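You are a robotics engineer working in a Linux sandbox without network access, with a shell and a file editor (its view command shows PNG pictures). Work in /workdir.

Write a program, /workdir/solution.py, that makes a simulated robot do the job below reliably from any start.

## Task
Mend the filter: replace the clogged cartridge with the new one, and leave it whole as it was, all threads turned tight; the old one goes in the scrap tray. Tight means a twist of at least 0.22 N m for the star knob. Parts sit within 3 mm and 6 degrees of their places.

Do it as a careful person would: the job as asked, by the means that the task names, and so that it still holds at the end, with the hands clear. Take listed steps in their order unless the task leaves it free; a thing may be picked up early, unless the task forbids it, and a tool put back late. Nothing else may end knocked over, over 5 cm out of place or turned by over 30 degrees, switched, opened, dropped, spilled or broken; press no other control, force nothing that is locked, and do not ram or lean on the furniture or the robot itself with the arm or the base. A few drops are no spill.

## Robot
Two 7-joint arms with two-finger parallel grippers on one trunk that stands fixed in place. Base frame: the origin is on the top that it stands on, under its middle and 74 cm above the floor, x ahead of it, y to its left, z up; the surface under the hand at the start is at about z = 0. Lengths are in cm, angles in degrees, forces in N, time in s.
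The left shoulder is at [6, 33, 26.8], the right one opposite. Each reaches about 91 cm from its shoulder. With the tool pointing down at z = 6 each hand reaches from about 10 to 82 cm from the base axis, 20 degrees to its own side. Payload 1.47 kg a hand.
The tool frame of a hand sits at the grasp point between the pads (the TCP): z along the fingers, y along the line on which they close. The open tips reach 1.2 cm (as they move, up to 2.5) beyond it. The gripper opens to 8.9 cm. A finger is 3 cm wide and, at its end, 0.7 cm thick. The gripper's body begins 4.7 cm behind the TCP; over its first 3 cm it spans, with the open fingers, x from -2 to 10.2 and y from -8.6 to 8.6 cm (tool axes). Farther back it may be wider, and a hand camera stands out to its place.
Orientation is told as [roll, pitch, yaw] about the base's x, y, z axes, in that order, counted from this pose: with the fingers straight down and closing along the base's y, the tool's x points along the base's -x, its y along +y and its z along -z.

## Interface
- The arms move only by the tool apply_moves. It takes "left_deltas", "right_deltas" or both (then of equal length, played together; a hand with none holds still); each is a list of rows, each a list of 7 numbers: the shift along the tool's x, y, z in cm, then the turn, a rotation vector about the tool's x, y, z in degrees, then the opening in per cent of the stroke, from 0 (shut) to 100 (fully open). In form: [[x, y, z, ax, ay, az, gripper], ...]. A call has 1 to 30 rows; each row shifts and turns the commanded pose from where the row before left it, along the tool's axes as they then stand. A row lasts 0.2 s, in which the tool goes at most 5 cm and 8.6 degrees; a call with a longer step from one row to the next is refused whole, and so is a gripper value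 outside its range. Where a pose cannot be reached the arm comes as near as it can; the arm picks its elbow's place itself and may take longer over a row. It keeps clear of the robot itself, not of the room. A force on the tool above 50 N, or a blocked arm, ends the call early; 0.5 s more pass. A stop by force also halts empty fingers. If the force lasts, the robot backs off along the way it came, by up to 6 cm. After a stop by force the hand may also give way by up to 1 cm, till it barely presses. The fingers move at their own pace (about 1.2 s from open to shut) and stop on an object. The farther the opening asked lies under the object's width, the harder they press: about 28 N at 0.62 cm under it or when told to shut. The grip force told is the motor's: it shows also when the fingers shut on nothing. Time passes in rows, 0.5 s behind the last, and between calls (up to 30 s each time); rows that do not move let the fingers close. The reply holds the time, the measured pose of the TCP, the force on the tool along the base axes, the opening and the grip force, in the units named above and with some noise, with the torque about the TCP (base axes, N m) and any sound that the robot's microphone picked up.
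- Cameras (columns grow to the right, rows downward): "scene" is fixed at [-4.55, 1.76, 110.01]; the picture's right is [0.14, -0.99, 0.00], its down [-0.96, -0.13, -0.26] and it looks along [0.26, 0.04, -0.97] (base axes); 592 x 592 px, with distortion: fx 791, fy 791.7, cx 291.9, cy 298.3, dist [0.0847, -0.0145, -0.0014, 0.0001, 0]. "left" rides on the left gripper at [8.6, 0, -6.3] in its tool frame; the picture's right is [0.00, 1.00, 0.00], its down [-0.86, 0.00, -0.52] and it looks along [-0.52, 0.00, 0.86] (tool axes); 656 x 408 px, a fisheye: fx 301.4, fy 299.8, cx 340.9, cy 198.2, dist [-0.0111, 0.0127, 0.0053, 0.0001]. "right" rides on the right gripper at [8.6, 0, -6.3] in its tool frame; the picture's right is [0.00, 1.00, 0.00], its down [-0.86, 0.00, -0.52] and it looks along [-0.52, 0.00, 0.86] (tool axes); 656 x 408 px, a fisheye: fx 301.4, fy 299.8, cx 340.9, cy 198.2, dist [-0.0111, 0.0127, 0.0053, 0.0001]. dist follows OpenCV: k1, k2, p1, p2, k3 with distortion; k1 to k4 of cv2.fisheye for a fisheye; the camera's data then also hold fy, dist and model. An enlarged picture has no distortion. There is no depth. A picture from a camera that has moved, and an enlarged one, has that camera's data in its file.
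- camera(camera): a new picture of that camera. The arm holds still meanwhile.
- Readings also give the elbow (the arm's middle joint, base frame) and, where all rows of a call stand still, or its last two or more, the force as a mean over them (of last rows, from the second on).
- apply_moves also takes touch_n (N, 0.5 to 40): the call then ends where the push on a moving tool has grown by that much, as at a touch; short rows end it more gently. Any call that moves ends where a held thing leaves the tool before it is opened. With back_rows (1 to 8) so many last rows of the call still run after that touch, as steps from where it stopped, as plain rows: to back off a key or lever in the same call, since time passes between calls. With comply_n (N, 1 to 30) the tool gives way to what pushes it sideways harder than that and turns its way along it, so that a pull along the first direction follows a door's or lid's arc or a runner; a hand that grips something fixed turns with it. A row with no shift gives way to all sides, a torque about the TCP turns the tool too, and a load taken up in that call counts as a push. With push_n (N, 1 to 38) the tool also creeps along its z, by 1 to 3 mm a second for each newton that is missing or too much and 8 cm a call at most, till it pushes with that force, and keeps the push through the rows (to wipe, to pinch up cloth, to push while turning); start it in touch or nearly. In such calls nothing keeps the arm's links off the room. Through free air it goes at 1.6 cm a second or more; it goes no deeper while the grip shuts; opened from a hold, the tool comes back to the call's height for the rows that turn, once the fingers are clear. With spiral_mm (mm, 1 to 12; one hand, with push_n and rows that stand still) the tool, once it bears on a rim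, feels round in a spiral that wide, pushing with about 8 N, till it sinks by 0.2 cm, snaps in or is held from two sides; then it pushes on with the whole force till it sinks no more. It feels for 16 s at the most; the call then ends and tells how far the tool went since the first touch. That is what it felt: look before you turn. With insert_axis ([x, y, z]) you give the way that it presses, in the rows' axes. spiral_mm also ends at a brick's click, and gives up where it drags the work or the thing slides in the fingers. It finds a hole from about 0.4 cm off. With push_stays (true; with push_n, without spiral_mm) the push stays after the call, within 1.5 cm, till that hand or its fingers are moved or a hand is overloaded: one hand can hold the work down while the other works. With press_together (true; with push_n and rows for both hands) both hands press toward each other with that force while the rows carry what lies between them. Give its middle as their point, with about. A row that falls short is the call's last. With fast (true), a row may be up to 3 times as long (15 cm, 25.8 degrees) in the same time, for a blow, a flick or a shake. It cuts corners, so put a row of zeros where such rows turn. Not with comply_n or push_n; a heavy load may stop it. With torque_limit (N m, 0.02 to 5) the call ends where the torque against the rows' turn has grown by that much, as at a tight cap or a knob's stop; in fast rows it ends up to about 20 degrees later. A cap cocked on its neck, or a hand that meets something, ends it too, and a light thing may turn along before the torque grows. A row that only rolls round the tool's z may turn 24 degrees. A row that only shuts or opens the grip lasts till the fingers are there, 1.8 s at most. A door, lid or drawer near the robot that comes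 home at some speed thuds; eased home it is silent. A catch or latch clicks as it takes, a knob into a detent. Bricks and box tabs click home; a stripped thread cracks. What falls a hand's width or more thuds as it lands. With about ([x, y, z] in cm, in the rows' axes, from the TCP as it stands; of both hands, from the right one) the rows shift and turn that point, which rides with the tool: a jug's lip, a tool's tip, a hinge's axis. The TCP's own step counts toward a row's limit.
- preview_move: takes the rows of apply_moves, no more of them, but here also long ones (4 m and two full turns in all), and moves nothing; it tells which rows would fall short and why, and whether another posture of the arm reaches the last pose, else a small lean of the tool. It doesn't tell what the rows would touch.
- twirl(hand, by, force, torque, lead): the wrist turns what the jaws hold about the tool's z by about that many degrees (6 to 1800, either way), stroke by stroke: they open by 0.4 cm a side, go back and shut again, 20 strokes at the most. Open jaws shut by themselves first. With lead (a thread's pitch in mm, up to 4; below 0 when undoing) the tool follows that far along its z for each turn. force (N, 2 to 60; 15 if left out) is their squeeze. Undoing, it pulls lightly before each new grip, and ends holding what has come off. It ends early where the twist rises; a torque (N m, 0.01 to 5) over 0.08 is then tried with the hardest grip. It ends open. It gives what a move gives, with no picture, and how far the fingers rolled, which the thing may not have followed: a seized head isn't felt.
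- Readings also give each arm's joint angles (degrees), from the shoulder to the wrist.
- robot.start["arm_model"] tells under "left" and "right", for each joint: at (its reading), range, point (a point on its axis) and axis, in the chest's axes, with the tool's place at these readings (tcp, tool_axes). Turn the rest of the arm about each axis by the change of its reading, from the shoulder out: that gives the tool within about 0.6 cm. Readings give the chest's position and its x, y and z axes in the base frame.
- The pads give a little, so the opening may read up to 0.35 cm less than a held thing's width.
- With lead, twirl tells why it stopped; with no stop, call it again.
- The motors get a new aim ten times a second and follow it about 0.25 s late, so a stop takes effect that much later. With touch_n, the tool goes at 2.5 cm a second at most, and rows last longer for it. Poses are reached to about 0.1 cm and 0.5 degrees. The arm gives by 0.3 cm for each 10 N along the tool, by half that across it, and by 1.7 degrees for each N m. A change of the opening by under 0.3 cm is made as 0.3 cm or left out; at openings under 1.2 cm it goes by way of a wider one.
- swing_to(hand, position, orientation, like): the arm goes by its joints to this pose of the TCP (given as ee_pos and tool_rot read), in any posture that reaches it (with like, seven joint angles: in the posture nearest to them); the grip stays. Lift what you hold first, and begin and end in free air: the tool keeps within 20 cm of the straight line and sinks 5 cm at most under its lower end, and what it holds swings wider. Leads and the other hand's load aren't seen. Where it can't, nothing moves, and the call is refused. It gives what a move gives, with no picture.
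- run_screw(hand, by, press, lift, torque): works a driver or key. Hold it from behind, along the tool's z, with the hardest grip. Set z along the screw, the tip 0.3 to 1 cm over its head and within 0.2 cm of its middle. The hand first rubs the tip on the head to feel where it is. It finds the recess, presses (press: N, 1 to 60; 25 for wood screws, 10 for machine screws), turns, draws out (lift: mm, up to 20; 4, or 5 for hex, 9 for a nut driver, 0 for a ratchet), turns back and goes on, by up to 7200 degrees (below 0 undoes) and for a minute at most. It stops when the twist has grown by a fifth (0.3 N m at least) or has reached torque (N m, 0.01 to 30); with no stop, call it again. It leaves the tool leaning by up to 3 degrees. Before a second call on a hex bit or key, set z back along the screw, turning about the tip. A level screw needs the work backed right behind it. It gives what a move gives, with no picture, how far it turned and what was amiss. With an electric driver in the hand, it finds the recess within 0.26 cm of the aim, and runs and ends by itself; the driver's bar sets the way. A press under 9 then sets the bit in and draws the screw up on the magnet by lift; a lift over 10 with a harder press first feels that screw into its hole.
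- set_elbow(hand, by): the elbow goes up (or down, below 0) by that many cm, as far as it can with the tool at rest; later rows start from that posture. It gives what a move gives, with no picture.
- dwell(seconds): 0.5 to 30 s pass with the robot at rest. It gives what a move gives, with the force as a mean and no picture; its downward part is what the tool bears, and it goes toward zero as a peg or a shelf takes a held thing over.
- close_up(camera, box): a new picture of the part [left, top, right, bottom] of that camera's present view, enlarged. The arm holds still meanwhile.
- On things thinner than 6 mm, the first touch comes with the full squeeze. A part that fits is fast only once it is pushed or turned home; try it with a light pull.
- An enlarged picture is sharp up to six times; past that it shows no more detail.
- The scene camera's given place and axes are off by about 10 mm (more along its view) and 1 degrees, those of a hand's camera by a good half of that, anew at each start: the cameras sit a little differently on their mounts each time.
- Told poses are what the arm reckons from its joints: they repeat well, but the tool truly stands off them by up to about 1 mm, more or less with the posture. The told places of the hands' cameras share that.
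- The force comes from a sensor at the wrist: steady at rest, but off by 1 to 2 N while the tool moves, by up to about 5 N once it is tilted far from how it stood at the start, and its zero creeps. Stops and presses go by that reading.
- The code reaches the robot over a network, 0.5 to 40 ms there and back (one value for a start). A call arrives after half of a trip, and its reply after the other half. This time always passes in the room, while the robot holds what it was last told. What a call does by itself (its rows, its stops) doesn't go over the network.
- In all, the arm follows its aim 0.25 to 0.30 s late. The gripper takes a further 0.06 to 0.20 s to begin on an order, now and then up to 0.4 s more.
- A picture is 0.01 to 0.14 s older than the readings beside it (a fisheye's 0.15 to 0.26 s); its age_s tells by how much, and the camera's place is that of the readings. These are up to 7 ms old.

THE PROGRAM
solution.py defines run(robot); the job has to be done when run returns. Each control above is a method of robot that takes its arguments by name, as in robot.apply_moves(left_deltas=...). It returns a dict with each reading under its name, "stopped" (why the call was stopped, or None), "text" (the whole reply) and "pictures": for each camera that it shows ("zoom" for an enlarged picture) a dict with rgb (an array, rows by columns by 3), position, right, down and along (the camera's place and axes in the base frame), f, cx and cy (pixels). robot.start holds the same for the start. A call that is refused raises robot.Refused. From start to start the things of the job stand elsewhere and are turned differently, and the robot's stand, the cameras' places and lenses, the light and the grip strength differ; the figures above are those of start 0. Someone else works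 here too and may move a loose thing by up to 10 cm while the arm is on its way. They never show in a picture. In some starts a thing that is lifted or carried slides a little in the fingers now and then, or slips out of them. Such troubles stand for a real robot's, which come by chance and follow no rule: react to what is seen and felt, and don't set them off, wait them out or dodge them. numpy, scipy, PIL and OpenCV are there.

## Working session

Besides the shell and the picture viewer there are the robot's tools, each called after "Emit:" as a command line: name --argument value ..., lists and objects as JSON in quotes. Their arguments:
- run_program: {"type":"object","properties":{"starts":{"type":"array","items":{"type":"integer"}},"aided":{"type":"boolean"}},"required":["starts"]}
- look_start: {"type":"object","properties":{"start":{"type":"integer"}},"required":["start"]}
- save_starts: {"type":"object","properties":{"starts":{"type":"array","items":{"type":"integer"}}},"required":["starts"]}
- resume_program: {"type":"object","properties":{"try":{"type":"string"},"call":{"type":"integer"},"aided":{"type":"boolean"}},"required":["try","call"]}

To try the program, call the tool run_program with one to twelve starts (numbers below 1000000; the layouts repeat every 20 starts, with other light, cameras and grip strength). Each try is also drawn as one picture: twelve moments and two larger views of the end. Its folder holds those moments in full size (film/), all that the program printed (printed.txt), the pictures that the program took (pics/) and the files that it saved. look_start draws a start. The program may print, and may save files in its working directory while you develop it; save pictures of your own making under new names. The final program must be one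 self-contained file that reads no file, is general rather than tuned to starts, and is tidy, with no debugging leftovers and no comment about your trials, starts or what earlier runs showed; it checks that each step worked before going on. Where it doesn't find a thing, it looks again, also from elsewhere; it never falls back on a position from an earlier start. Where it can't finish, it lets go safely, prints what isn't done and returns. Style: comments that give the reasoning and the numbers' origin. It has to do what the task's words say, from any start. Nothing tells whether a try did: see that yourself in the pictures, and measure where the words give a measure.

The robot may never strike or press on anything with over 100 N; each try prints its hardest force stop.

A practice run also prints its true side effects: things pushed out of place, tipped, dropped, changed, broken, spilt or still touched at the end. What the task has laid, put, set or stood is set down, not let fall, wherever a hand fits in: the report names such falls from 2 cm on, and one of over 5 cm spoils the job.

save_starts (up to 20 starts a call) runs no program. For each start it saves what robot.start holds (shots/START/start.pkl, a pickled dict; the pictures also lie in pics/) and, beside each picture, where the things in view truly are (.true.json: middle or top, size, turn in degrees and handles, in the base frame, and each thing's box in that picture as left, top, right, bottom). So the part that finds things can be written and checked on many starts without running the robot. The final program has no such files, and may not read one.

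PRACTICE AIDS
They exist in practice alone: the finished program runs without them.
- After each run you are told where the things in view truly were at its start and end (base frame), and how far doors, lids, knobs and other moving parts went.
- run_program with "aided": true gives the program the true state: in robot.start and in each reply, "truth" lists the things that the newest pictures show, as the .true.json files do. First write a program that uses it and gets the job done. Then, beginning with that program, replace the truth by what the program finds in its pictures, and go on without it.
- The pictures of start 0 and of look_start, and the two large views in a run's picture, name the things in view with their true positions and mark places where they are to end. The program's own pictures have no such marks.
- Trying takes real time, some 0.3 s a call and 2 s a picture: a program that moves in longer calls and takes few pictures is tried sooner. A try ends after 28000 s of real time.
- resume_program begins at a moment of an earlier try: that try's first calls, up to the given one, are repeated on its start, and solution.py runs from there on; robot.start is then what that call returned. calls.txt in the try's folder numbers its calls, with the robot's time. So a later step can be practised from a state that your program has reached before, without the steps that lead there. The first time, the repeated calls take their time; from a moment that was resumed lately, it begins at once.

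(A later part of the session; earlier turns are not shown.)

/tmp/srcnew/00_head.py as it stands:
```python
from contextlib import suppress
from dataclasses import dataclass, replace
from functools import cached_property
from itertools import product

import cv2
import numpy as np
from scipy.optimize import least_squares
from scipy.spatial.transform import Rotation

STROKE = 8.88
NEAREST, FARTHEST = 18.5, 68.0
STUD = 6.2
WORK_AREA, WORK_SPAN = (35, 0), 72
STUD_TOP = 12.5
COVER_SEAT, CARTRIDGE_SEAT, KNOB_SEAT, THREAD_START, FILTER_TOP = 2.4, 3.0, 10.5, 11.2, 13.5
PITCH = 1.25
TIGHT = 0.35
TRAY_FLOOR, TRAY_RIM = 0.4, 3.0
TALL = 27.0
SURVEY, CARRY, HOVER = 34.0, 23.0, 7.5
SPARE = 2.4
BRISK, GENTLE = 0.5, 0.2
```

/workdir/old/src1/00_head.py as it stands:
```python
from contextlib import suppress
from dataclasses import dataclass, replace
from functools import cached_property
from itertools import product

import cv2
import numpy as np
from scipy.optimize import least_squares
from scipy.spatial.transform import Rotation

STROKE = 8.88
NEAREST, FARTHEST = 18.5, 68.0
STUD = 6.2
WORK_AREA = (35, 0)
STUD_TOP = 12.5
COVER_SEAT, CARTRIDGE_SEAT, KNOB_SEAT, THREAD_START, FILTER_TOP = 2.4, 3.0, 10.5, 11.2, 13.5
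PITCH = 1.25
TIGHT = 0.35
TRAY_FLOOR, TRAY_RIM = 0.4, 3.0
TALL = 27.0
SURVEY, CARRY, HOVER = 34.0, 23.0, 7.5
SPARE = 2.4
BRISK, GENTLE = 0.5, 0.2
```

```bash
cd /workdir; ls; wc -l src/*.py; cat src/00_head.py src/10_view.py
```

```text
build.sh
cal.pkl
cal.py
d1.py
dev.py
dl.py
dv.py
e1.py
e2.py
e3.py
e4.py
e5.py
e6.py
e7.py
e8.py
ed.py
ev
exp1.py
fl
g1.py
g2.py
g3.py
geo.py
lg
lib0.py
mk.py
mkres.py
mont.py
old
ov.py
pc.py
pics
r1.py
rc
reach.py
runs
shots
solution.py
src
start0
t1.py
t10.py
t11.py
t2.py
t3.py
t4.py
t5.py
t6.py
t7.py
t8.py
t9.py
tl
v
   53 src/00_head.py
  158 src/10_view.py
  203 src/20_shape.py
  167 src/30_parts.py
   86 src/35_bench.py
  207 src/40_hand.py
  100 src/45_plan.py
  445 src/50_work.py
  306 src/60_job.py
 1725 total
"""Mend the filter: both star knobs and the cover off, the clogged cartridge into the scrap tray,
the new one onto its seat, the cover and the knobs on again, and the knobs tight.

Each part is measured with a hand's camera, by laying its edges on those of an enlarged picture:
before it is gripped, while it is held and after it is let go. So a part that was moved, has slid
in the fingers or has fallen is noticed, looked for, stood upright and taken anew.

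Lengths are in cm and angles in degrees, in the base frame. The sizes of the parts and of the
filter are as measured on them; where they stand is found in the pictures.
"""
import re
from contextlib import suppress
from dataclasses import dataclass, field, replace
from functools import cached_property
from itertools import product

import cv2
import numpy as np
from scipy.optimize import least_squares
from scipy.spatial.distance import cdist
from scipy.spatial.transform import Rotation

# The robot
STROKE = 8.88                       # the gripper's full opening
TIP, FINGER = 2.5, 1.5              # how far the shut tips reach past the TCP; half their width
NEAREST, FARTHEST = 18.5, 68.0      # the ring round a shoulder that fingers reach pointing down
WORK_AREA, WORK_SPAN = (35, 0), 72  # the middle and half width of a square round both rings
# Leaning back farther, the gripper's body hangs lower than the tips; leaning forward farther,
# the wrist does. Past STEEP the wrist comes down low enough to need a clear lane.
LEAST_LEAN, STEEP, MOST_LEAN = -25, 30, 65

# The filter: how far its studs stand from its axis, and heights over the bench
STUD, STUD_TOP, FILTER_TOP = 6.2, 12.5, 13.5
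COVER_SEAT, CARTRIDGE_SEAT, KNOB_SEAT = 2.4, 3.0, 10.5
BLOCK = np.array([7.5, 4.0, COVER_SEAT])  # half the length and width of its body, and its top
THREAD_START = 11.2                 # where a knob's foot comes to rest before it is turned
PITCH = 1.25                        # of the studs' M8 thread, in mm
# Twists in N m: a good margin over the 0.22 asked for, yet under the 0.5 where the pads slip
SNUG, TIGHT = 0.35, 0.45

# The other things on the bench
TRAY_FLOOR, TRAY_RIM = 0.4, 3.0
TALL = 27.0                         # the leaflet on its easel

# Moving about
SURVEY = 34.0                       # the TCP's height for a wide view
CARRY = 23.0                        # its least in travel: the gripper's body clears the leaflet
HOVER = 7.5                         # over a grip: the tips clear the part, the camera sees it all
SPARE = 2.4                         # how much wider than a part the fingers open round it
NUDGE = 6.0                         # how far a part is pushed that lies too near something
BRISK, GENTLE = 0.5, 0.2            # cm a row going down: through free air, and onto a seat


# --------------------------------------------------------------------------
# Poses and pictures
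# --------------------------------------------------------------------------

UP = np.array([0.0, 0.0, 1.0])
FINGERS_DOWN = np.diag([-1.0, 1.0, -1.0])  # the tool's axes at roll, pitch, yaw = 0


class Trouble(Exception):
    """A step failed in a way that trying again will not put right."""


class Blocked(Trouble):
    """An arm did not get to a pose."""


class Slipped(Exception):
    """What the hand held has left it."""


def wrap(angle, period=360.0):
    return (angle + period / 2) % period - period / 2


def heading(vector):
    return np.degrees(np.arctan2(vector[1], vector[0]))


def direction(angle):
    return np.array([np.cos(np.radians(angle)), np.sin(np.radians(angle)), 0.0])


def unit(vector):
    return vector / np.linalg.norm(vector, axis=-1, keepdims=True)


def at_height(point, z):
    return np.array([point[0], point[1], z], float)


def apart(a, b):
    """The level distance between places."""
    return np.linalg.norm(np.asarray(a)[..., :2] - np.asarray(b)[..., :2], axis=-1)


def turned(rotation_vector):
    return Rotation.from_rotvec(rotation_vector, degrees=True).as_matrix()


def turn_of(matrix):
    return Rotation.from_matrix(matrix).as_rotvec(degrees=True)


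def tool_down(yaw, lean=0.0):
    """Fingers down, the camera on the side away from yaw; lean raises the camera."""
    return turned(UP * yaw) @ FINGERS_DOWN @ turned([0, lean, 0])


def yaw_of(tool):
    """The yaw of a tool, from its closing line, which stays level when it leans."""
    return wrap(heading(tool[:, 1]) - 90)


def lean_of(tool):
    return np.degrees(np.arctan2(tool[2, 0], -tool[2, 2]))


def along_sight(eye, point, z):
    """Where the line of sight through a point meets the height z."""
    return eye + (point - eye) * (z - eye[2]) / (point[2] - eye[2])


class View:
    """A picture with its camera. mount corrects the camera's told place (cm) and
    turn (degrees), both in the camera's own axes."""

    def __init__(self, picture, mount=np.zeros(6)):
        told = np.array([picture["right"], picture["down"], picture["along"]], float)
        self.picture = picture
        self.rgb = picture["rgb"]
        self.position = np.array(picture["position"]) + mount[:3] @ told
        self.axes = turned(mount[3:]) @ told

    def project(self, points):
        """Base-frame points (..., 3) to pixels (..., 2); far outside if behind."""
        lens = self.picture
        x, y, z = np.moveaxis((points - self.position) @ self.axes.T, -1, 0)
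        if lens.get("model") == "fisheye":
            r = np.hypot(x, y) + 1e-9
            angle = np.arctan2(r, z)
            scale = angle * np.polyval([*lens["dist"][::-1], 1], angle ** 2) / r
            hidden = angle > 1.05  # the fisheye's image circle ends near 62 degrees
        else:
            scale = 1 / np.maximum(z, 1e-3)
            r2 = (x * x + y * y) * scale ** 2
            hidden = r2 > 9
            if "dist" in lens:
                hidden = r2 > 1  # beyond the picture, where the polynomial folds back
                scale = scale * (1 + lens["dist"][0] * r2 + lens["dist"][1] * r2 ** 2)
        pixels = np.stack([lens["cx"] + lens["f"] * x * scale,
                           lens["cy"] + lens.get("fy", lens["f"]) * y * scale], -1)
        return np.where(hidden[..., None], -1e4, pixels)

    def shows(self, pixels, margin=2):
        rows, columns = self.rgb.shape[:2]
        return ((pixels >= margin) & (pixels <= np.array([columns, rows]) - 1 - margin)).all(-1)

    def from_above(self, image, plan, z):
        """The image as it would look from straight above if all of it lay at height z."""
        return sample(image, self.project(plan.points(z)))

    @cached_property
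    def colours(self):
        """Masks by hue and saturation. Whatever the light, the bench top stays near hue
        190 and saturation 0.5, the cover near hue 222 and the tray near hue 0."""
        smooth = cv2.GaussianBlur(self.rgb, (0, 0), 0.8).astype(np.float32) / 255
        hue, saturation, value = cv2.split(cv2.cvtColor(smooth, cv2.COLOR_RGB2HSV))
        bench = (hue > 165) & (hue < 206) & (saturation > 0.32) & (value > 0.12)
        level = np.median(value[bench]) if bench.any() else 0.5
        masks = {
            "bench": bench & (value > 0.4 * level),
            "blue": (hue > 210) & (hue < 245) & (saturation > 0.45) & (value > 0.3 * level),
            "red": (np.abs(wrap(hue)) < 12) & (saturation > 0.35) & (value > 0.3 * level),
            "tan": (hue > 13) & (hue < 65) & (saturation > 0.12) & (value > 0.15 * level),
            "pale": (saturation < 0.27) & (value > 0.85 * level),
            "dark": (saturation < 0.33) & (value < 0.85 * level) | (value < 0.4 * level),
        }
        return {name: mask.astype(np.float32) for name, mask in masks.items()}

    def mask(self, colours):
        return np.max([self.colours[name] for name in colours], axis=0)


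def sample(image, pixels):
    """The image at a 2-D array of pixels, interpolated; 0 outside."""
    pixels = pixels.astype(np.float32)
    return cv2.remap(image, pixels[..., 0], pixels[..., 1], cv2.INTER_LINEAR)


class Plan:
    """A square of the bench as a grid: x runs along the columns, y along the rows."""

    def __init__(self, centre, half, cell):
        self.cell = cell
        self.corner = np.array(centre[:2], float) - half
        steps = np.arange(round(2 * half / cell) + 1)
        self.places = self.place(np.dstack(np.meshgrid(steps, steps)))

    def points(self, z):
        return np.dstack([self.places, np.full(self.places.shape[:2], z)])

    def place(self, cells):
        return self.corner + np.asarray(cells) * self.cell

    def cells(self, places):
        return (np.asarray(places)[..., :2] - self.corner) / self.cell
```

```bash
cd /workdir; cat src/20_shape.py src/30_parts.py
```

```text
# --------------------------------------------------------------------------
# Measuring a part: its edges are laid on those in a picture
# --------------------------------------------------------------------------

class Pose:
    """Where a part is: the middle of its foot, and its axes (z through its top)."""

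    def __init__(self, foot, axes=np.eye(3)):
        self.foot, self.axes = np.array(foot, float), axes

    def __call__(self, points):
        return self.foot + np.asarray(points) @ self.axes.T

    @property
    def tilt(self):
        return np.degrees(np.arccos(np.clip(self.axes[2, 2], -1, 1)))

    @property
    def spin(self):
        return heading(self.axes[:, 0])

    def upright(self, z):
        """Stood straight, with its foot at the height z."""
        return Pose(at_height(self.foot, z), turned(UP * self.spin))

    def shifted(self, shift):
        return Pose(self.foot + shift, self.axes)

    def turned_about(self, pivot, rotation):
        """Turned about a point of its own."""
        axes = rotation @ self.axes
        return Pose(self(pivot) - axes @ pivot, axes)

    def spun(self, angle):
        return Pose(self.foot, self.axes @ turned(UP * angle))

    def seen_from(self, position, axes):
        return Pose((self.foot - position) @ axes, axes.T @ self.axes)

    def carried_by(self, position, axes):
        return Pose(position + axes @ self.foot, axes @ self.axes)


def ring(radius, count, x=0.0, lobe=0.0):
    """A circle, or with lobe a star of six lobes."""
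    angles = np.linspace(0, 2 * np.pi, count, endpoint=False)
    radii = radius + lobe * np.cos(6 * angles)
    return np.c_[x + radii * np.cos(angles), radii * np.sin(angles), np.zeros(count)]


def oblong(half_length, half_width):
    along, across = np.linspace(-half_length, half_length, 50), np.linspace(-half_width, half_width, 10)
    half = np.r_[np.c_[along, np.full(50, -half_width)], np.c_[np.full(8, half_length), across[1:-1]]]
    return np.c_[np.r_[half, -half], np.zeros(2 * len(half))]


def edge(outline, z, *faces):
    """Edge points along a closed, anticlockwise outline at a height, as rows of point,
    tangent and the normals of the one or two faces that meet there."""
    points = outline + UP * z
    tangents = unit(np.roll(points, -1, 0) - np.roll(points, 1, 0))
    upward = np.broadcast_to(UP, points.shape)
    normals = {"outside": np.cross(tangents, UP), "above": upward, "below": -upward}
    return np.stack([points, tangents, normals[faces[0]], normals[faces[-1]]], 1)


def wall(outline, low, high, count):
    """The like for the upright lines between the facets of a wall."""
    facets = np.cross(unit(np.roll(outline, -1, 0) - outline), UP)
    upward = np.broadcast_to(UP, outline.shape)
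    return np.concatenate([np.stack([outline + UP * z, upward, facets, np.roll(facets, 1, 0)], 1)
                           for z in np.linspace(low, high, count)])


class Shape:
    """A part's creases, which show if either of their faces does; its contours, which show
    only against the background; the discs (height, radius) of it that hide what is behind
    them; and the turn about its axis after which it looks the same (0 for a round part)."""

    def __init__(self, creases, contours, discs, period=0):
        self.edges, self.discs, self.period = np.concatenate(creases + contours), discs, period
        self.is_crease = np.arange(len(self.edges)) < sum(map(len, creases))
        self.inside = np.concatenate([ring(0.7 * radius, 12) + UP * z for z, radius in discs])

    def span(self, pose):
        """The heights of its lowest and highest point."""
        heights = pose(self.edges[:, 0])[:, 2]
        return heights.min(), heights.max()

    def outline(self, view, pose):
        """The edge points that show at a pose, with their pixels and normals in the picture."""
        points, tangents, face, other_face = np.moveaxis(self.edges, 1, 0)
        sight = (view.position - pose.foot) @ pose.axes - points
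        one, other = (sight * face).sum(1) > 0, (sight * other_face).sum(1) > 0
        seen = np.where(self.is_crease, one | other, one ^ other)
        for z, radius in self.discs:
            share = (z - points[:, 2]) / (sight[:, 2] + 1e-9)
            through = np.hypot(*(points + share[:, None] * sight)[:, :2].T) < radius
            seen &= ~(through & (share > 1e-3) & (share < 1))
        points, tangents = points[seen], tangents[seen]
        pixels = view.project(pose(points))
        along = view.project(pose(points + 0.01 * tangents)) - pixels + 1e-9
        inside = view.shows(pixels)
        return points[inside], pixels[inside], unit(along[inside, ::-1] * [1, -1])


class EdgeFit:
    """Finds the pose at which a shape's edges lie on those of a picture. The part turns
    about its point pivot, and is about as far off as the place near."""

    def __init__(self, view, kind, pivot, near):
        self.view, self.kind, self.shape, self.pivot = view, kind, kind.shape, pivot
        self.mask = view.mask(kind.colours)
        ends = view.project(near + np.outer([0, 0.1], view.axes[0]))
        self.scale = 10 * np.linalg.norm(ends[1] - ends[0])  # pixels to the cm at the part
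        self.coarse, self.fine = self.slopes(0.07), self.slopes(0.02)

    def slopes(self, blur):
        """How the three colours change per cm across and down the blurred picture. The
        logarithm makes an edge on the black knob count like one on the white cap."""
        smooth = cv2.GaussianBlur(np.log(self.view.rgb.astype(np.float32) + 25), (0, 0),
                                  max(0.8, blur * self.scale))
        return [cv2.Sobel(smooth, cv2.CV_32F, *order, scale=self.scale / 8) for order in ((1, 0), (0, 1))]

    @staticmethod
    def strength(slopes, pixels, normals):
        across, down = (sample(slope, pixels) for slope in slopes)
        return np.linalg.norm(across * normals[..., :1] + down * normals[..., 1:], axis=-1)

    def fill(self, pose, shifts=np.zeros((1, 3))):
        """For each shift of a pose, the share of the part that has the part's colour."""
        return sample(self.mask, self.view.project(pose(self.shape.inside) + shifts[:, None])).mean(1)

    def slide(self, pose, shifts):
        """The best of these shifts of a pose, with its rough merit."""
        points, _, normals = self.shape.outline(self.view, pose)
        if len(points) < 20:
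            return -np.inf, pose
        pixels = self.view.project(pose(points[::2]) + shifts[:, None])
        merits = (np.tanh(self.strength(self.coarse, pixels, normals[::2]) / 1.5) - 0.5).sum(1)
        merits += 40 * self.fill(pose, shifts)
        return merits.max(), pose.shifted(shifts[merits.argmax()])

    def refine(self, guess, leeway, frame):
        """Draw each edge point to the nearest strong edge, in an ever narrower band. The part
        may shift and turn by about leeway along the axes of frame (0 holds it), and spin.
        Gives the pose, the share of its edges that the picture bears out, and how many there are."""
        leeway = np.r_[leeway, self.shape.period]
        step, free = np.zeros(7), np.flatnonzero(leeway)

        def pose_at(values):
            step[free] = values
            return (guess.spun(step[6]).turned_about(self.pivot, turned(frame @ step[3:6]))
                    .shifted(frame @ step[:3]))

        def gaps(values):
            return ((self.view.project(pose_at(values)(points)) - found) * normals).sum(1) / self.scale

        values = step[free]
        for band in (0.25, 0.15, 0.1, 0.06, 0.06):
            points, pixels, normals = self.shape.outline(self.view, pose_at(values))
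            if len(points) < 20:
                return guess, 0, 1000
            offsets = np.linspace(-band, band, 41)
            lines = pixels[:, None] + self.scale * offsets[:, None] * normals[:, None]
            strength = self.strength(self.fine, lines, normals[:, None])
            peaks = np.arange(len(points)), (strength * np.exp(-(offsets / band) ** 2)).argmax(1)
            found, weight = lines[peaks], np.tanh(strength[peaks] / 2.5)
            # Edges are good to about 0.2 mm; those farther off belong to something else.
            values = least_squares(lambda v: np.r_[gaps(v) * weight / 0.02, v / leeway[free]],
                                   values, loss="soft_l1", x_scale=leeway[free], max_nfev=8).x
        # Points that pile up, as on a circle seen edge-on, count as one.
        counts = 1 / np.exp(-(cdist(pixels, pixels) / self.scale * 40 / self.kind.height) ** 2).sum(1)
        support = np.average(weight * np.exp(-(gaps(values) / 0.04) ** 2), weights=counts)
        return pose_at(values), support, counts.sum()

    def best(self, groups, shifts, leeway, frame=np.eye(3)):
        """The pose that explains most of the picture, and the share of its edges borne out;
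        none counts where the part's colour is lacking. Guesses come in groups, and the most
        promising of each are followed up, as is the very first just as it is."""
        kind, starts = self.kind, [groups[0][0]]
        for guesses in groups:
            tries = sorted((self.slide(guess, shifts) for guess in guesses), key=lambda one: -one[0])
            starts += [pose for _, pose in tries[:max(3, 10 // len(groups))]]

        def merit(fit):
            pose, support, count = fit
            return (support - 0.9 * kind.sure) * count + (15 + 100 * kind.least_fill) * self.fill(pose)[0]

        pose, support, _ = max((self.refine(pose, leeway, frame) for pose in starts), key=merit)
        return pose, support * (self.fill(pose)[0] >= kind.least_fill)


def spread(reach, step):
    """Steps to both sides, the smallest first."""
    count = int(np.ceil(reach / step))
    return np.array(sorted(np.arange(-count, count + 1) * step, key=abs))


def grid(first, second, axes=np.eye(3)[:2]):
    return np.array(list(product(first, second))) @ axes


# --------------------------------------------------------------------------
# The parts, and how they are found in a picture
# --------------------------------------------------------------------------

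@dataclass(frozen=True)
class Grip:
    """Where the fingers can close on a part."""
    height: float           # of the TCP, along the part's axis from its foot
    width: float
    tilts: tuple            # the least and the greatest tilt of the part at which it serves
    endwise: bool = False   # whether they close along that axis instead of across it
    clear: float = 0.1      # how far the tips stay above the part's lowest point


@dataclass(frozen=True)
class Kind:
    """A kind of part. Heights count from its foot."""
    shape: Shape
    colours: tuple      # the masks in which it shows
    top: tuple          # the height and radius of its round top
    middle: float       # the height about which its colour gathers, however it lies
    height: float
    reach: float        # how far it stands out from its axis
    grip: Grip          # by which it is fitted
    other_grips: tuple  # for where it has fallen over
    rests: tuple        # the tilts at which it can rest on a level top
    propped: tuple      # more tilts to try, for where it leans on something
    sure: float         # the share of its edges that a picture must bear out
    least_fill: float = 0  # the share of it that shows in its colour, even in the hand's shadow

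    def box(self, pose, margin):
        """The corners of a box that holds the part with some room to spare."""
        across = self.top[1] + margin
        return pose(list(product((-self.reach - margin, self.reach + margin), (-across, across),
                                 (-margin, self.height + margin))))

    def spins(self, pose, step):
        return [pose.spun(angle) for angle in spread(self.shape.period / 2, step)]


def cover_shape():
    """Blue on blue shows poorly, so of the lid only the contours and the holes count."""
    lid, bar, head, bowl = ring(3.7, 60), oblong(7.4, 1.2), ring(1.25, 20), ring(3.35, 30)
    beside, beyond = np.abs(lid[:, 1]) > 1.5, np.abs(bar[:, 0]) > 3.8
    return Shape([edge(ring(0.55, 16, x), 8.1, "above") for x in (-STUD, STUD)],
                 [edge(lid, 7.95, "outside", "above")[beside], edge(lid, 7.3, "outside", "below")[beside],
                  edge(bar, 8.0, "outside", "above")[beyond], edge(bar, 7.45, "outside", "below")[beyond],
                  edge(head, 10.45, "outside", "above"), wall(head, 9.2, 10.3, 4),
                  edge(bowl, 0, "outside", "below"), wall(bowl, 0.5, 6.5, 8)],
                 discs=[(8.0, 3.6), (10.4, 1.2)], period=180)


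def knob_shape():
    """A black star on a brass hub, with a bore through both."""
    star, hub = ring(1.586, 60, lobe=0.193), ring(0.925, 36)
    return Shape([edge(star, 3.0, "outside", "above"), edge(star, 1.68, "outside", "below"),
                  edge(ring(0.42, 36), 3.0, "above"), edge(hub, 0, "outside", "below"),
                  edge(ring(0.42, 36), 0, "below")],
                 [wall(hub, 0.1, 1.6, 10), wall(star, 1.9, 2.8, 5)],
                 discs=[(0.0, 0.9), (0.8, 0.9), (1.68, 1.5), (2.3, 1.38), (3.0, 1.38)], period=60)


def cartridge_shape():
    """Pleats between two caps."""
    cap = ring(2.5, 60)
    return Shape([edge(cap, 6.3, "outside", "above"), edge(cap, 5.68, "outside"),
                  edge(cap, 0.7, "outside"), edge(cap, 0, "outside", "below")],
                 [wall(cap, 0.15, 0.55, 2), wall(cap, 5.85, 6.2, 2), wall(ring(2.35, 30), 1, 5.4, 16)],
                 discs=[(0.5, 2.4), (5.9, 2.4)])


# The grips are high enough that the tips clear the bench (knob) and the lid (cover), and that the
# gripper's body clears the studs (cartridge). A knob on its head is taken by its hub.
KNOB = Kind(knob_shape(), ("dark", "tan"), top=(3.0, 1.5), middle=2.0, height=3.0, reach=1.8,
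            grip=Grip(2.8, 3.4, (0, 130)),
            other_grips=(Grip(0.6, 1.85, (130, 180), clear=1.45), Grip(1.5, 3.0, (45, 130), endwise=True)),
            rests=(0, 65, 90, 180), propped=(20,), sure=0.58)
COVER = Kind(cover_shape(), ("blue",), top=(8.1, 3.7), middle=8.0, height=10.5, reach=7.4,
             grip=Grip(10.8, 2.5, (0, 110)), other_grips=(Grip(2.5, 6.7, (45, 180)),),
             rests=(0, 88, 135), propped=(18,), sure=0.33, least_fill=0.5)
NEW = Kind(cartridge_shape(), ("pale",), top=(6.4, 2.5), middle=3.2, height=6.4, reach=2.5,
           grip=Grip(5.5, 4.9, (0, 135)),
           other_grips=(Grip(3.2, 4.75, (45, 135)), Grip(0.9, 4.9, (45, 180)),
                        Grip(3.2, 6.4, (45, 135), endwise=True)),
           rests=(0, 90, 180), propped=(18, 36, 54, 72), sure=0.56)
OLD = replace(NEW, colours=("tan",))
FREE = [3, 3, 0.5, 10, 10, 20]  # the leeway of a part that lies loose, along and about x, y and z


def disc(radius, cell):
    """A round window for filters on a plan."""
    steps = np.sort(spread(radius, cell))
    return (np.hypot(*np.meshgrid(steps, steps)) <= radius).astype(np.uint8)


def sightings(view, kind, z, lead):
    """Points at which a part of this kind may show if it rests at the height z, the likeliest
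    first: its colours gather in a patch of its size, with bench round it, and near a lead."""
    plan = Plan(WORK_AREA, WORK_SPAN, 0.4)
    height, radius = kind.top
    mask, bench = (view.from_above(view.mask(colours), plan, z + height)
                   for colours in (kind.colours, ["bench"]))
    size = radius / plan.cell
    patch = cv2.GaussianBlur(mask, (0, 0), 0.6 * size) - cv2.GaussianBlur(mask, (0, 0), 1.5 * size)
    bench = cv2.GaussianBlur(bench, (0, 0), 6 / plan.cell)
    peaks = (patch == cv2.dilate(patch, disc(radius, plan.cell))) & (patch > 0.1) & (bench > 0.1)
    merit = patch + bench - (0 if lead is None else apart(plan.places, lead) / 100)
    return list(plan.points(z + height)[peaks][np.argsort(-merit[peaks])])


def fit_standing(view, kind, guess, reach, rise):
    """The pose of a part that stands within reach of a guess, and within rise of its height."""
    top, steps = UP * kind.top[0], spread(reach, 0.15)
    return EdgeFit(view, kind, top, guess(top)).best([kind.spins(guess, 6)], grid(steps, steps), [3, 3, rise, 0, 0, 0])


def fit_lying(view, kind, guess, reach):
    """The like for a part that does not stand straight. It may have rolled, and its tilt is
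    in doubt if it was seen from afar."""
    middle, steps = UP * kind.middle, spread(reach, 0.15)
    groups = [kind.spins(guess, 10),
              [guess.turned_about(middle, turned(12 * direction(angle))) for angle in range(0, 360, 45)]]
    return EdgeFit(view, kind, middle, guess(middle)).best(groups, grid(steps, steps), FREE)


def fit_fallen(view, kind, point, floors):
    """The pose of a part that shows at a point, and rests in any way on one of these heights.
    Of its spins only those are tried that bring it lowest."""
    middle, steps = UP * kind.middle, spread(1.3 + kind.reach / 3, 0.2)

    def guesses(tilt):
        poses = kind.spins(Pose([0, 0, 0], turned([tilt, 0, 0])), 10)
        rises = [pose(middle)[2] - kind.shape.span(pose)[0] for pose in poses]
        bearings = np.linspace(0, 360, 1 + int(30 * np.sin(np.radians(tilt))), endpoint=False)
        for (pose, rise), floor, bearing in product(zip(poses, rises), floors, bearings):
            if rise < min(rises) + 0.07:
                axes = turned(UP * bearing) @ pose.axes
                yield Pose(along_sight(view.position, point, floor + rise) - axes @ middle, axes)

    groups = [list(guesses(tilt)) for tilt in kind.rests + kind.propped]
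    pose, _ = EdgeFit(view, kind, middle, point).best(groups, grid(steps, steps), FREE)
    return fit_lying(view, kind, pose, 0.45)


def right_way_round(view, kind, pose):
    """A cartridge's ends differ only by the hole in its foot, 2.1 cm wide, whose rim makes an
    edge of 4 or more where the plain top has 1 at most. Where no end shows, the pose stays."""
    other = pose.turned_about(UP * kind.middle, turned(180 * pose.axes[:, 0]))
    for foot_first, top_first in ((pose, other), (other, pose)):
        if not kind.shape.period and unit(foot_first.foot - view.position) @ foot_first.axes[:, 2] > 0.25:
            fit = EdgeFit(view, kind, UP * kind.middle, foot_first.foot)
            rims = view.project(foot_first([ring(radius, 36) for radius in np.linspace(0.8, 1.3, 11)]))
            normals = unit((np.roll(rims, -1, 1) - np.roll(rims, 1, 1))[..., ::-1] * [1, -1] + 1e-9)
            return foot_first if np.median(fit.strength(fit.fine, rims, normals).max(0)) > 2.2 else top_first
    return pose


def fit_held(view, kind, guess, tool, swing):
    """The pose of a part between the pads, where it can only slide along the tool's x and z
    and swing about its y."""
    top = UP * kind.top[0]
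    guesses = [pose.turned_about(top, turned(tool[:, 1] * angle)) for angle in spread(swing, 6)
               for pose in (kind.spins(guess, 15) if kind is KNOB else [guess])]
    shifts = grid(spread(swing / 30, 0.15), np.arange(-0.4, 2.5, 0.15), tool.T[[0, 2]])
    return EdgeFit(view, kind, top, guess(top)).best([guesses], shifts, [1, 0.2, 2, 0.3, 15, 0], tool)
```

```bash
cd /workdir; cat src/35_bench.py src/40_hand.py
```

```text
# --------------------------------------------------------------------------
# The bench: where there is room, and where the tray is
# --------------------------------------------------------------------------

def hand_outline(gap):
    """Points of the underside of the hand at an opening, in the tool's axes: the finger tips,
    their knuckles, the gripper's body, the camera and the wrist."""
    blocks = [(-FINGER, FINGER, gap / 2 + 0.9, 2.2), (-FINGER, FINGER, gap / 2 + 3.9, -2.5),
              (-2, 10.2, 8.6, -4.7), (10, 13, 3, -6), (-6, -2, 5, -12)]
    return np.array([(x, y, z) for near, far, side, z in blocks
                     for x in np.linspace(near, far, 6) for y in np.linspace(-side, side, 9)])


class Bench:
    """What the hands' pictures have shown of the bench top."""

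    def __init__(self):
        self.plan = Plan(WORK_AREA, WORK_SPAN, 1.0)
        self.bare = np.zeros(self.plan.places.shape[:2], bool)
        self.red = self.bare.copy()

    def survey(self, view):
        """Specks of the right colour, as on the leaflet, do not count."""
        for seen, colour, z in ((self.bare, "bench", 0), (self.red, "red", TRAY_RIM / 2)):
            share = view.from_above(view.colours[colour], self.plan, z)
            seen |= cv2.morphologyEx(share, cv2.MORPH_OPEN, np.ones((5, 5))) > 0.9

    def footprint(self, item):
        corners = np.round(self.plan.cells(item.pose(item.kind.shape.edges[:, 0]))).astype(np.int32)
        covered = cv2.fillConvexPoly(np.zeros(self.bare.shape, np.uint8), cv2.convexHull(corners), 1)
        return cv2.dilate(covered, np.ones((3, 3))) > 0

    def heights(self, body, items, without=None):
        """How high things may stand on each cell, given the filter's body and the items.
        What has never been seen bare is taken for tall, unless it is a small patch."""
        along, across = np.abs(np.moveaxis((self.plan.places - body.foot[:2]) @ body.axes[:2, :2], -1, 0))
        unseen = ~self.bare & ~self.red & ((along > 12) | (across > 7))
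        if without:
            unseen &= ~self.footprint(without)
        unseen = cv2.morphologyEx(unseen.astype(np.uint8), cv2.MORPH_OPEN, np.ones((3, 3)))
        tall = cv2.morphologyEx(unseen, cv2.MORPH_OPEN, disc(6, self.plan.cell))
        layers = [
            (np.hypot(along - STUD, across) < 2.2, STUD_TOP),
            ((along < 8) & (across < 4.4) | (along < 10.5) & (across < 1.5), COVER_SEAT),  # block, ports
            ((along < 8.2) & (across < 6), 0.7),  # the plate under it
            # A tall thing's patch takes in the bench that it hides, so its border counts as lower.
            (tall > 0, np.minimum(NEW.height + 3 * self.room(tall == 0), TALL)),
            (self.room(~self.red) > 3.5, TRAY_FLOOR),
            (self.red, TRAY_RIM),
            (unseen > 0, NEW.height),
        ]
        heights = np.select(*zip(*layers), 0).astype(np.float32)
        for item in items:
            if item is not without:
                heights = np.maximum(heights, self.footprint(item) * np.float32(item.kind.shape.span(item.pose)[1]))
        return heights

    def under(self, values, places):
        """The values of the cells at these places."""
        return sample(values, self.plan.cells(places).reshape(1, -1, 2)).reshape(np.shape(places)[:-1])

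    def crowding(self, heights, points):
        """A cost for how these points dip into things: a deep dip anywhere is likely to be a
        touch, and where there is no way without one, the fewer the better."""
        dips = np.maximum(self.under(heights, points) - points[:, 2], 0)
        return 25 * min(dips.max(), 2) + 50 * dips.mean()

    def tallest(self, heights, start, end, radius):
        """The greatest height within a radius of the straight way."""
        return self.under(cv2.dilate(heights, disc(radius, self.plan.cell)), np.linspace(start, end, 40)).max()

    def room(self, taken):
        """For each cell, how far it is to the nearest that is taken."""
        return self.plan.cell * cv2.distanceTransform((~taken).astype(np.uint8), cv2.DIST_L2, 5)

    def tray_room(self, view):
        """For each cell, how far it lies inside the tray as this picture shows it. The tray
        is the one large red thing; its hull bridges what the fingers hide."""
        red = view.from_above(view.colours["red"], self.plan, TRAY_RIM / 2) > 0.5
        patches, _ = cv2.findContours(red.astype(np.uint8), cv2.RETR_EXTERNAL, cv2.CHAIN_APPROX_SIMPLE)
        inside = np.zeros(red.shape, np.uint8)
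        if patches:
            cv2.fillConvexPoly(inside, cv2.convexHull(max(patches, key=cv2.contourArea)), 1)
        return self.room(inside == 0) - self.plan.cell / 2


# --------------------------------------------------------------------------
# One arm with its gripper and camera
# --------------------------------------------------------------------------

class Hand:
    """Moves an arm by absolute poses, and takes pictures with its camera."""

    def __init__(self, robot, side):
        self.robot, self.side = robot, side
        self.model = {key: np.array(value) for key, value in robot.start["arm_model"][side].items()}
        self.chest = np.array(robot.start["chest position"])
        self.shoulder = self.chest + self.model["point"][0]
        self.sense = np.sign(self.model["axis"][0][2])  # which way the first joint counts
        self.load_width = None  # the opening on what it holds
        self.read(robot.start, trust=1)
        self.opening = min(100.0, 100 * self.gap / STROKE)
        self.mount = np.zeros(6)
        self.lens = robot.start["pictures"][side]
        self.lens_tool = self.position, self.tool

    def read(self, reply, trust):
        """Take in a reply. Rows start from the commanded pose, which is never told and
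        lies up to 1 mm off the measured one; so it is tracked here, and drawn toward
        the measured pose by the share trust."""
        self.reply = reply
        self.position = np.array(reply[self.side + "_ee_pos"], float)
        turn = Rotation.from_euler("xyz", reply[self.side + "_tool_rot"], degrees=True)
        self.tool = turn.as_matrix() @ FINGERS_DOWN
        self.gap = reply[self.side + "_finger_gap"]
        self.joints = np.array(reply[self.side + "_joint angles"])
        if trust == 1:
            self.aim, self.aim_tool = self.position, self.tool
        else:
            self.aim = self.aim + trust * (self.position - self.aim)
            self.aim_tool = self.aim_tool @ turned(trust * turn_of(self.aim_tool.T @ self.tool))
        if self.load_width and self.gap < self.load_width - 0.8:
            self.load_width = None
            raise Slipped
        return reply["stopped"]

    # Where the arm can go

    def forward(self, joints):
        """The TCP and the tool's axes at these joint angles."""
        model = self.model
        rotation, shift = np.eye(3), self.chest
        for step, point in zip(turned(unit(model["axis"]) * (joints - model["at"])[:, None]),
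                               model["point"]):
            shift, rotation = shift + rotation @ (point - step @ point), rotation @ step
        return shift + rotation @ model["tcp"], rotation @ model["tool_axes"].T

    def posture(self, position, tool):
        """Joint angles for a pose with the elbow up, which keeps the links off the bench
        and the mast; None where there are none."""
        def miss(joints):
            reached, axes = self.forward(joints)
            return np.r_[reached - position, turn_of(axes.T @ tool), 0.01 * joints[2]]

        low, high = self.model["range"].T + [[1], [-1]]
        guess = [self.sense * self.bearing(position), 0, 0, 120, 0, 60,
                 -self.sense * self.twist(position, yaw_of(tool))]
        fit = least_squares(miss, np.clip(guess, low + 1, high - 1), bounds=(low, high), max_nfev=40)
        return fit.x if np.abs(fit.fun[:6]).max() < 0.1 else None

    def bearing(self, position):
        return heading(position[:2] - self.shoulder[:2])

    def twist(self, position, yaw):
        """How far the last joint stands from its middle, where the camera is on the side
        away from the shoulder."""
        return wrap(yaw - self.bearing(position) - 180)

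    def yaw_for(self, position, twist):
        return wrap(self.bearing(position) + 180 + twist)

    def ease(self, position):
        """How far a place lies inside the ring that the fingers reach pointing down."""
        radius = apart(position, self.shoulder)
        return np.minimum(radius - NEAREST, FARTHEST - radius)

    # Moving

    def follow(self, poses, still=0, **options):
        """Play one row for each pose; tells why it was stopped, if it was."""
        poses = poses + poses[-1:] * still
        for first in range(0, len(poses), 30):
            rows = []
            for position, tool in poses[first:first + 30]:
                shift = (position - self.aim) @ self.aim_tool
                rows.append([*shift.tolist(), *turn_of(self.aim_tool.T @ tool).tolist(), self.opening])
                self.aim, self.aim_tool = position, tool
            reply = self.robot.apply_moves(**{self.side + "_deltas": rows}, **options)
            lost = reply["stopped"] or np.linalg.norm(reply[self.side + "_ee_pos"] - self.aim) > 0.3
            self.read(reply, trust=1 if lost or "push_n" in options else 0.3)
            if lost:
                break
        return self.reply["stopped"]

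    def move(self, position, tool=None, step=2.0, **options):
        """Go in a straight line, by step cm a row at the most."""
        tool = self.aim_tool if tool is None else tool
        shift, turn = position - self.aim, turn_of(self.aim_tool.T @ tool)
        rows = int(max(np.linalg.norm(shift) / step, np.linalg.norm(turn) / 8)) + 1
        return self.follow([(self.aim + share * shift, self.aim_tool @ turned(share * turn))
                            for share in np.arange(1, rows + 1) / rows], **options)

    def settle(self, position, tool):
        """Go to a pose and correct for the joints' play, to 0.4 mm where it can."""
        for _ in range(4):
            self.move(position, tool, step=1.0, still=1)
            if apart(self.position, position) < 0.04:
                break

    def feel_down(self, z, step):
        """Go straight down to a height, or till something is touched; tells if it was.
        The force reading wavers by 2 N in a move, so a touch is taken at 3.5 N."""
        return bool(self.move(at_height(self.aim, z), step=step, touch_n=3.5))

    def rise(self, z):
        if self.position[2] < z - 0.3:
            self.move(at_height(self.aim, z))

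    def travel(self, position, tool, over):
        """Go up to the height over, across, and end at the pose's yaw and lean above its
        place. The last joint turns the way that does not pass its end, and the way
        bends round the shoulder where it would come too near."""
        self.rise(over)
        start, end = self.aim, at_height(position, max(over, position[2]))
        wound = -self.sense * self.joints[6]
        twists = (wound + wrap(self.twist(start, yaw_of(self.aim_tool)) - wound),
                  self.twist(end, yaw_of(tool)))
        leans = [turn_of(tool_down(yaw_of(axes)).T @ axes) for axes in (self.aim_tool, tool)]
        nearest = min(apart(start, self.shoulder), apart(end, self.shoulder), NEAREST + 6)
        way = []
        for share in np.linspace(0, 1, 201):
            place = start + share * (end - start)
            place = place + direction(self.bearing(place)) * max(0, nearest - apart(place, self.shoulder))
            yaw = self.yaw_for(place, twists[0] + share * (twists[1] - twists[0]))
            way.append((place, tool_down(yaw) @ turned(leans[0] + share * (leans[1] - leans[0]))))
        # Rows of about 2.5 cm or 6 degrees, shorter at both ends so that nothing is jerked.
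        cost = np.cumsum([0] + [max(np.linalg.norm(b[0] - a[0]) / 2.5,
                                    np.linalg.norm(turn_of(a[1].T @ b[1])) / 5)
                                for a, b in zip(way, way[1:])])
        rows = int(cost[-1]) + 2
        shares = np.arange(1, rows + 1) / rows
        shares = shares - 0.3 * np.sin(2 * np.pi * shares) / (2 * np.pi)
        picks = np.minimum(np.searchsorted(cost, shares * cost[-1]), 200)
        self.follow([way[index] for index in picks[:-1]] + [(end, tool)])
        if self.is_at(end, tool) and abs(self.joints[2]) > 20:  # rows let the elbow sag sideways
            self.read(self.robot.set_elbow(hand=self.side, by=20), trust=0.3)
        if not self.is_at(end, tool) or np.abs(self.joints[[2, 4]]).max() > 60:
            self.swing(end, tool)
        if not self.is_at(end, tool):
            raise Blocked(f"the {self.side} arm cannot get to {end.round()}")

    def swing(self, position, tool):
        """Go by the joints into the elbow-up posture, if there is a way."""
        joints = self.posture(position, tool)
        orientation = Rotation.from_matrix(tool @ FINGERS_DOWN).as_euler("xyz", degrees=True)
        with suppress(self.robot.Refused):
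            self.read(self.robot.swing_to(hand=self.side, position=position.tolist(),
                                          orientation=orientation.tolist(),
                                          like=(self.joints if joints is None else joints).tolist()), trust=1)
            if self.is_at(position, tool):
                self.aim, self.aim_tool = position, tool

    def is_at(self, position, tool):
        return (np.linalg.norm(self.position - position) < 0.5
                and np.linalg.norm(turn_of(self.tool.T @ tool)) < 2)

    def grip(self, gap):
        """Open to a gap in cm, or shut with 0, and wait till the fingers are there."""
        self.opening = min(100.0, 100 * gap / STROKE)
        self.follow([(self.aim, self.aim_tool)])
        self.follow([(self.aim, self.aim_tool)])

    def twirl(self, by, torque):
        """Turn a knob along its thread; tells why it stopped, if it did."""
        self.load_width = None
        stopped = self.read(self.robot.twirl(hand=self.side, by=by, lead=float(np.sign(by)) * PITCH,
                                             force=30, torque=torque), trust=1)
        self.opening = 0.0 if self.reply[self.side + "_grasp_force"] > 5 else 100 * self.gap / STROKE
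        return stopped or ""

    # Looking

    def rest(self):
        """A picture is up to 0.26 s old, and has to be of the pose that is told with it."""
        self.read(self.robot.dwell(seconds=0.5), trust=0)

    def look(self):
        self.rest()
        return View(self.robot.camera(camera=self.side)["pictures"][self.side], self.mount)

    def look_closely(self, points):
        """An enlarged picture that holds these base-frame points."""
        self.rest()
        position, tool = self.lens_tool
        as_at_first = position + (points - self.position) @ self.tool @ tool.T
        pixels = View(self.lens, self.mount).project(as_at_first)
        rows, columns = self.lens["rgb"].shape[:2]
        low = np.clip(pixels.min(0), 0, [columns - 60, rows - 60])
        high = np.clip(pixels.max(0), low + 59, [columns - 1, rows - 1])
        box = [int(value) for value in (*low, *high)]
        return View(self.robot.close_up(camera=self.side, box=box)["pictures"]["zoom"], self.mount)
```

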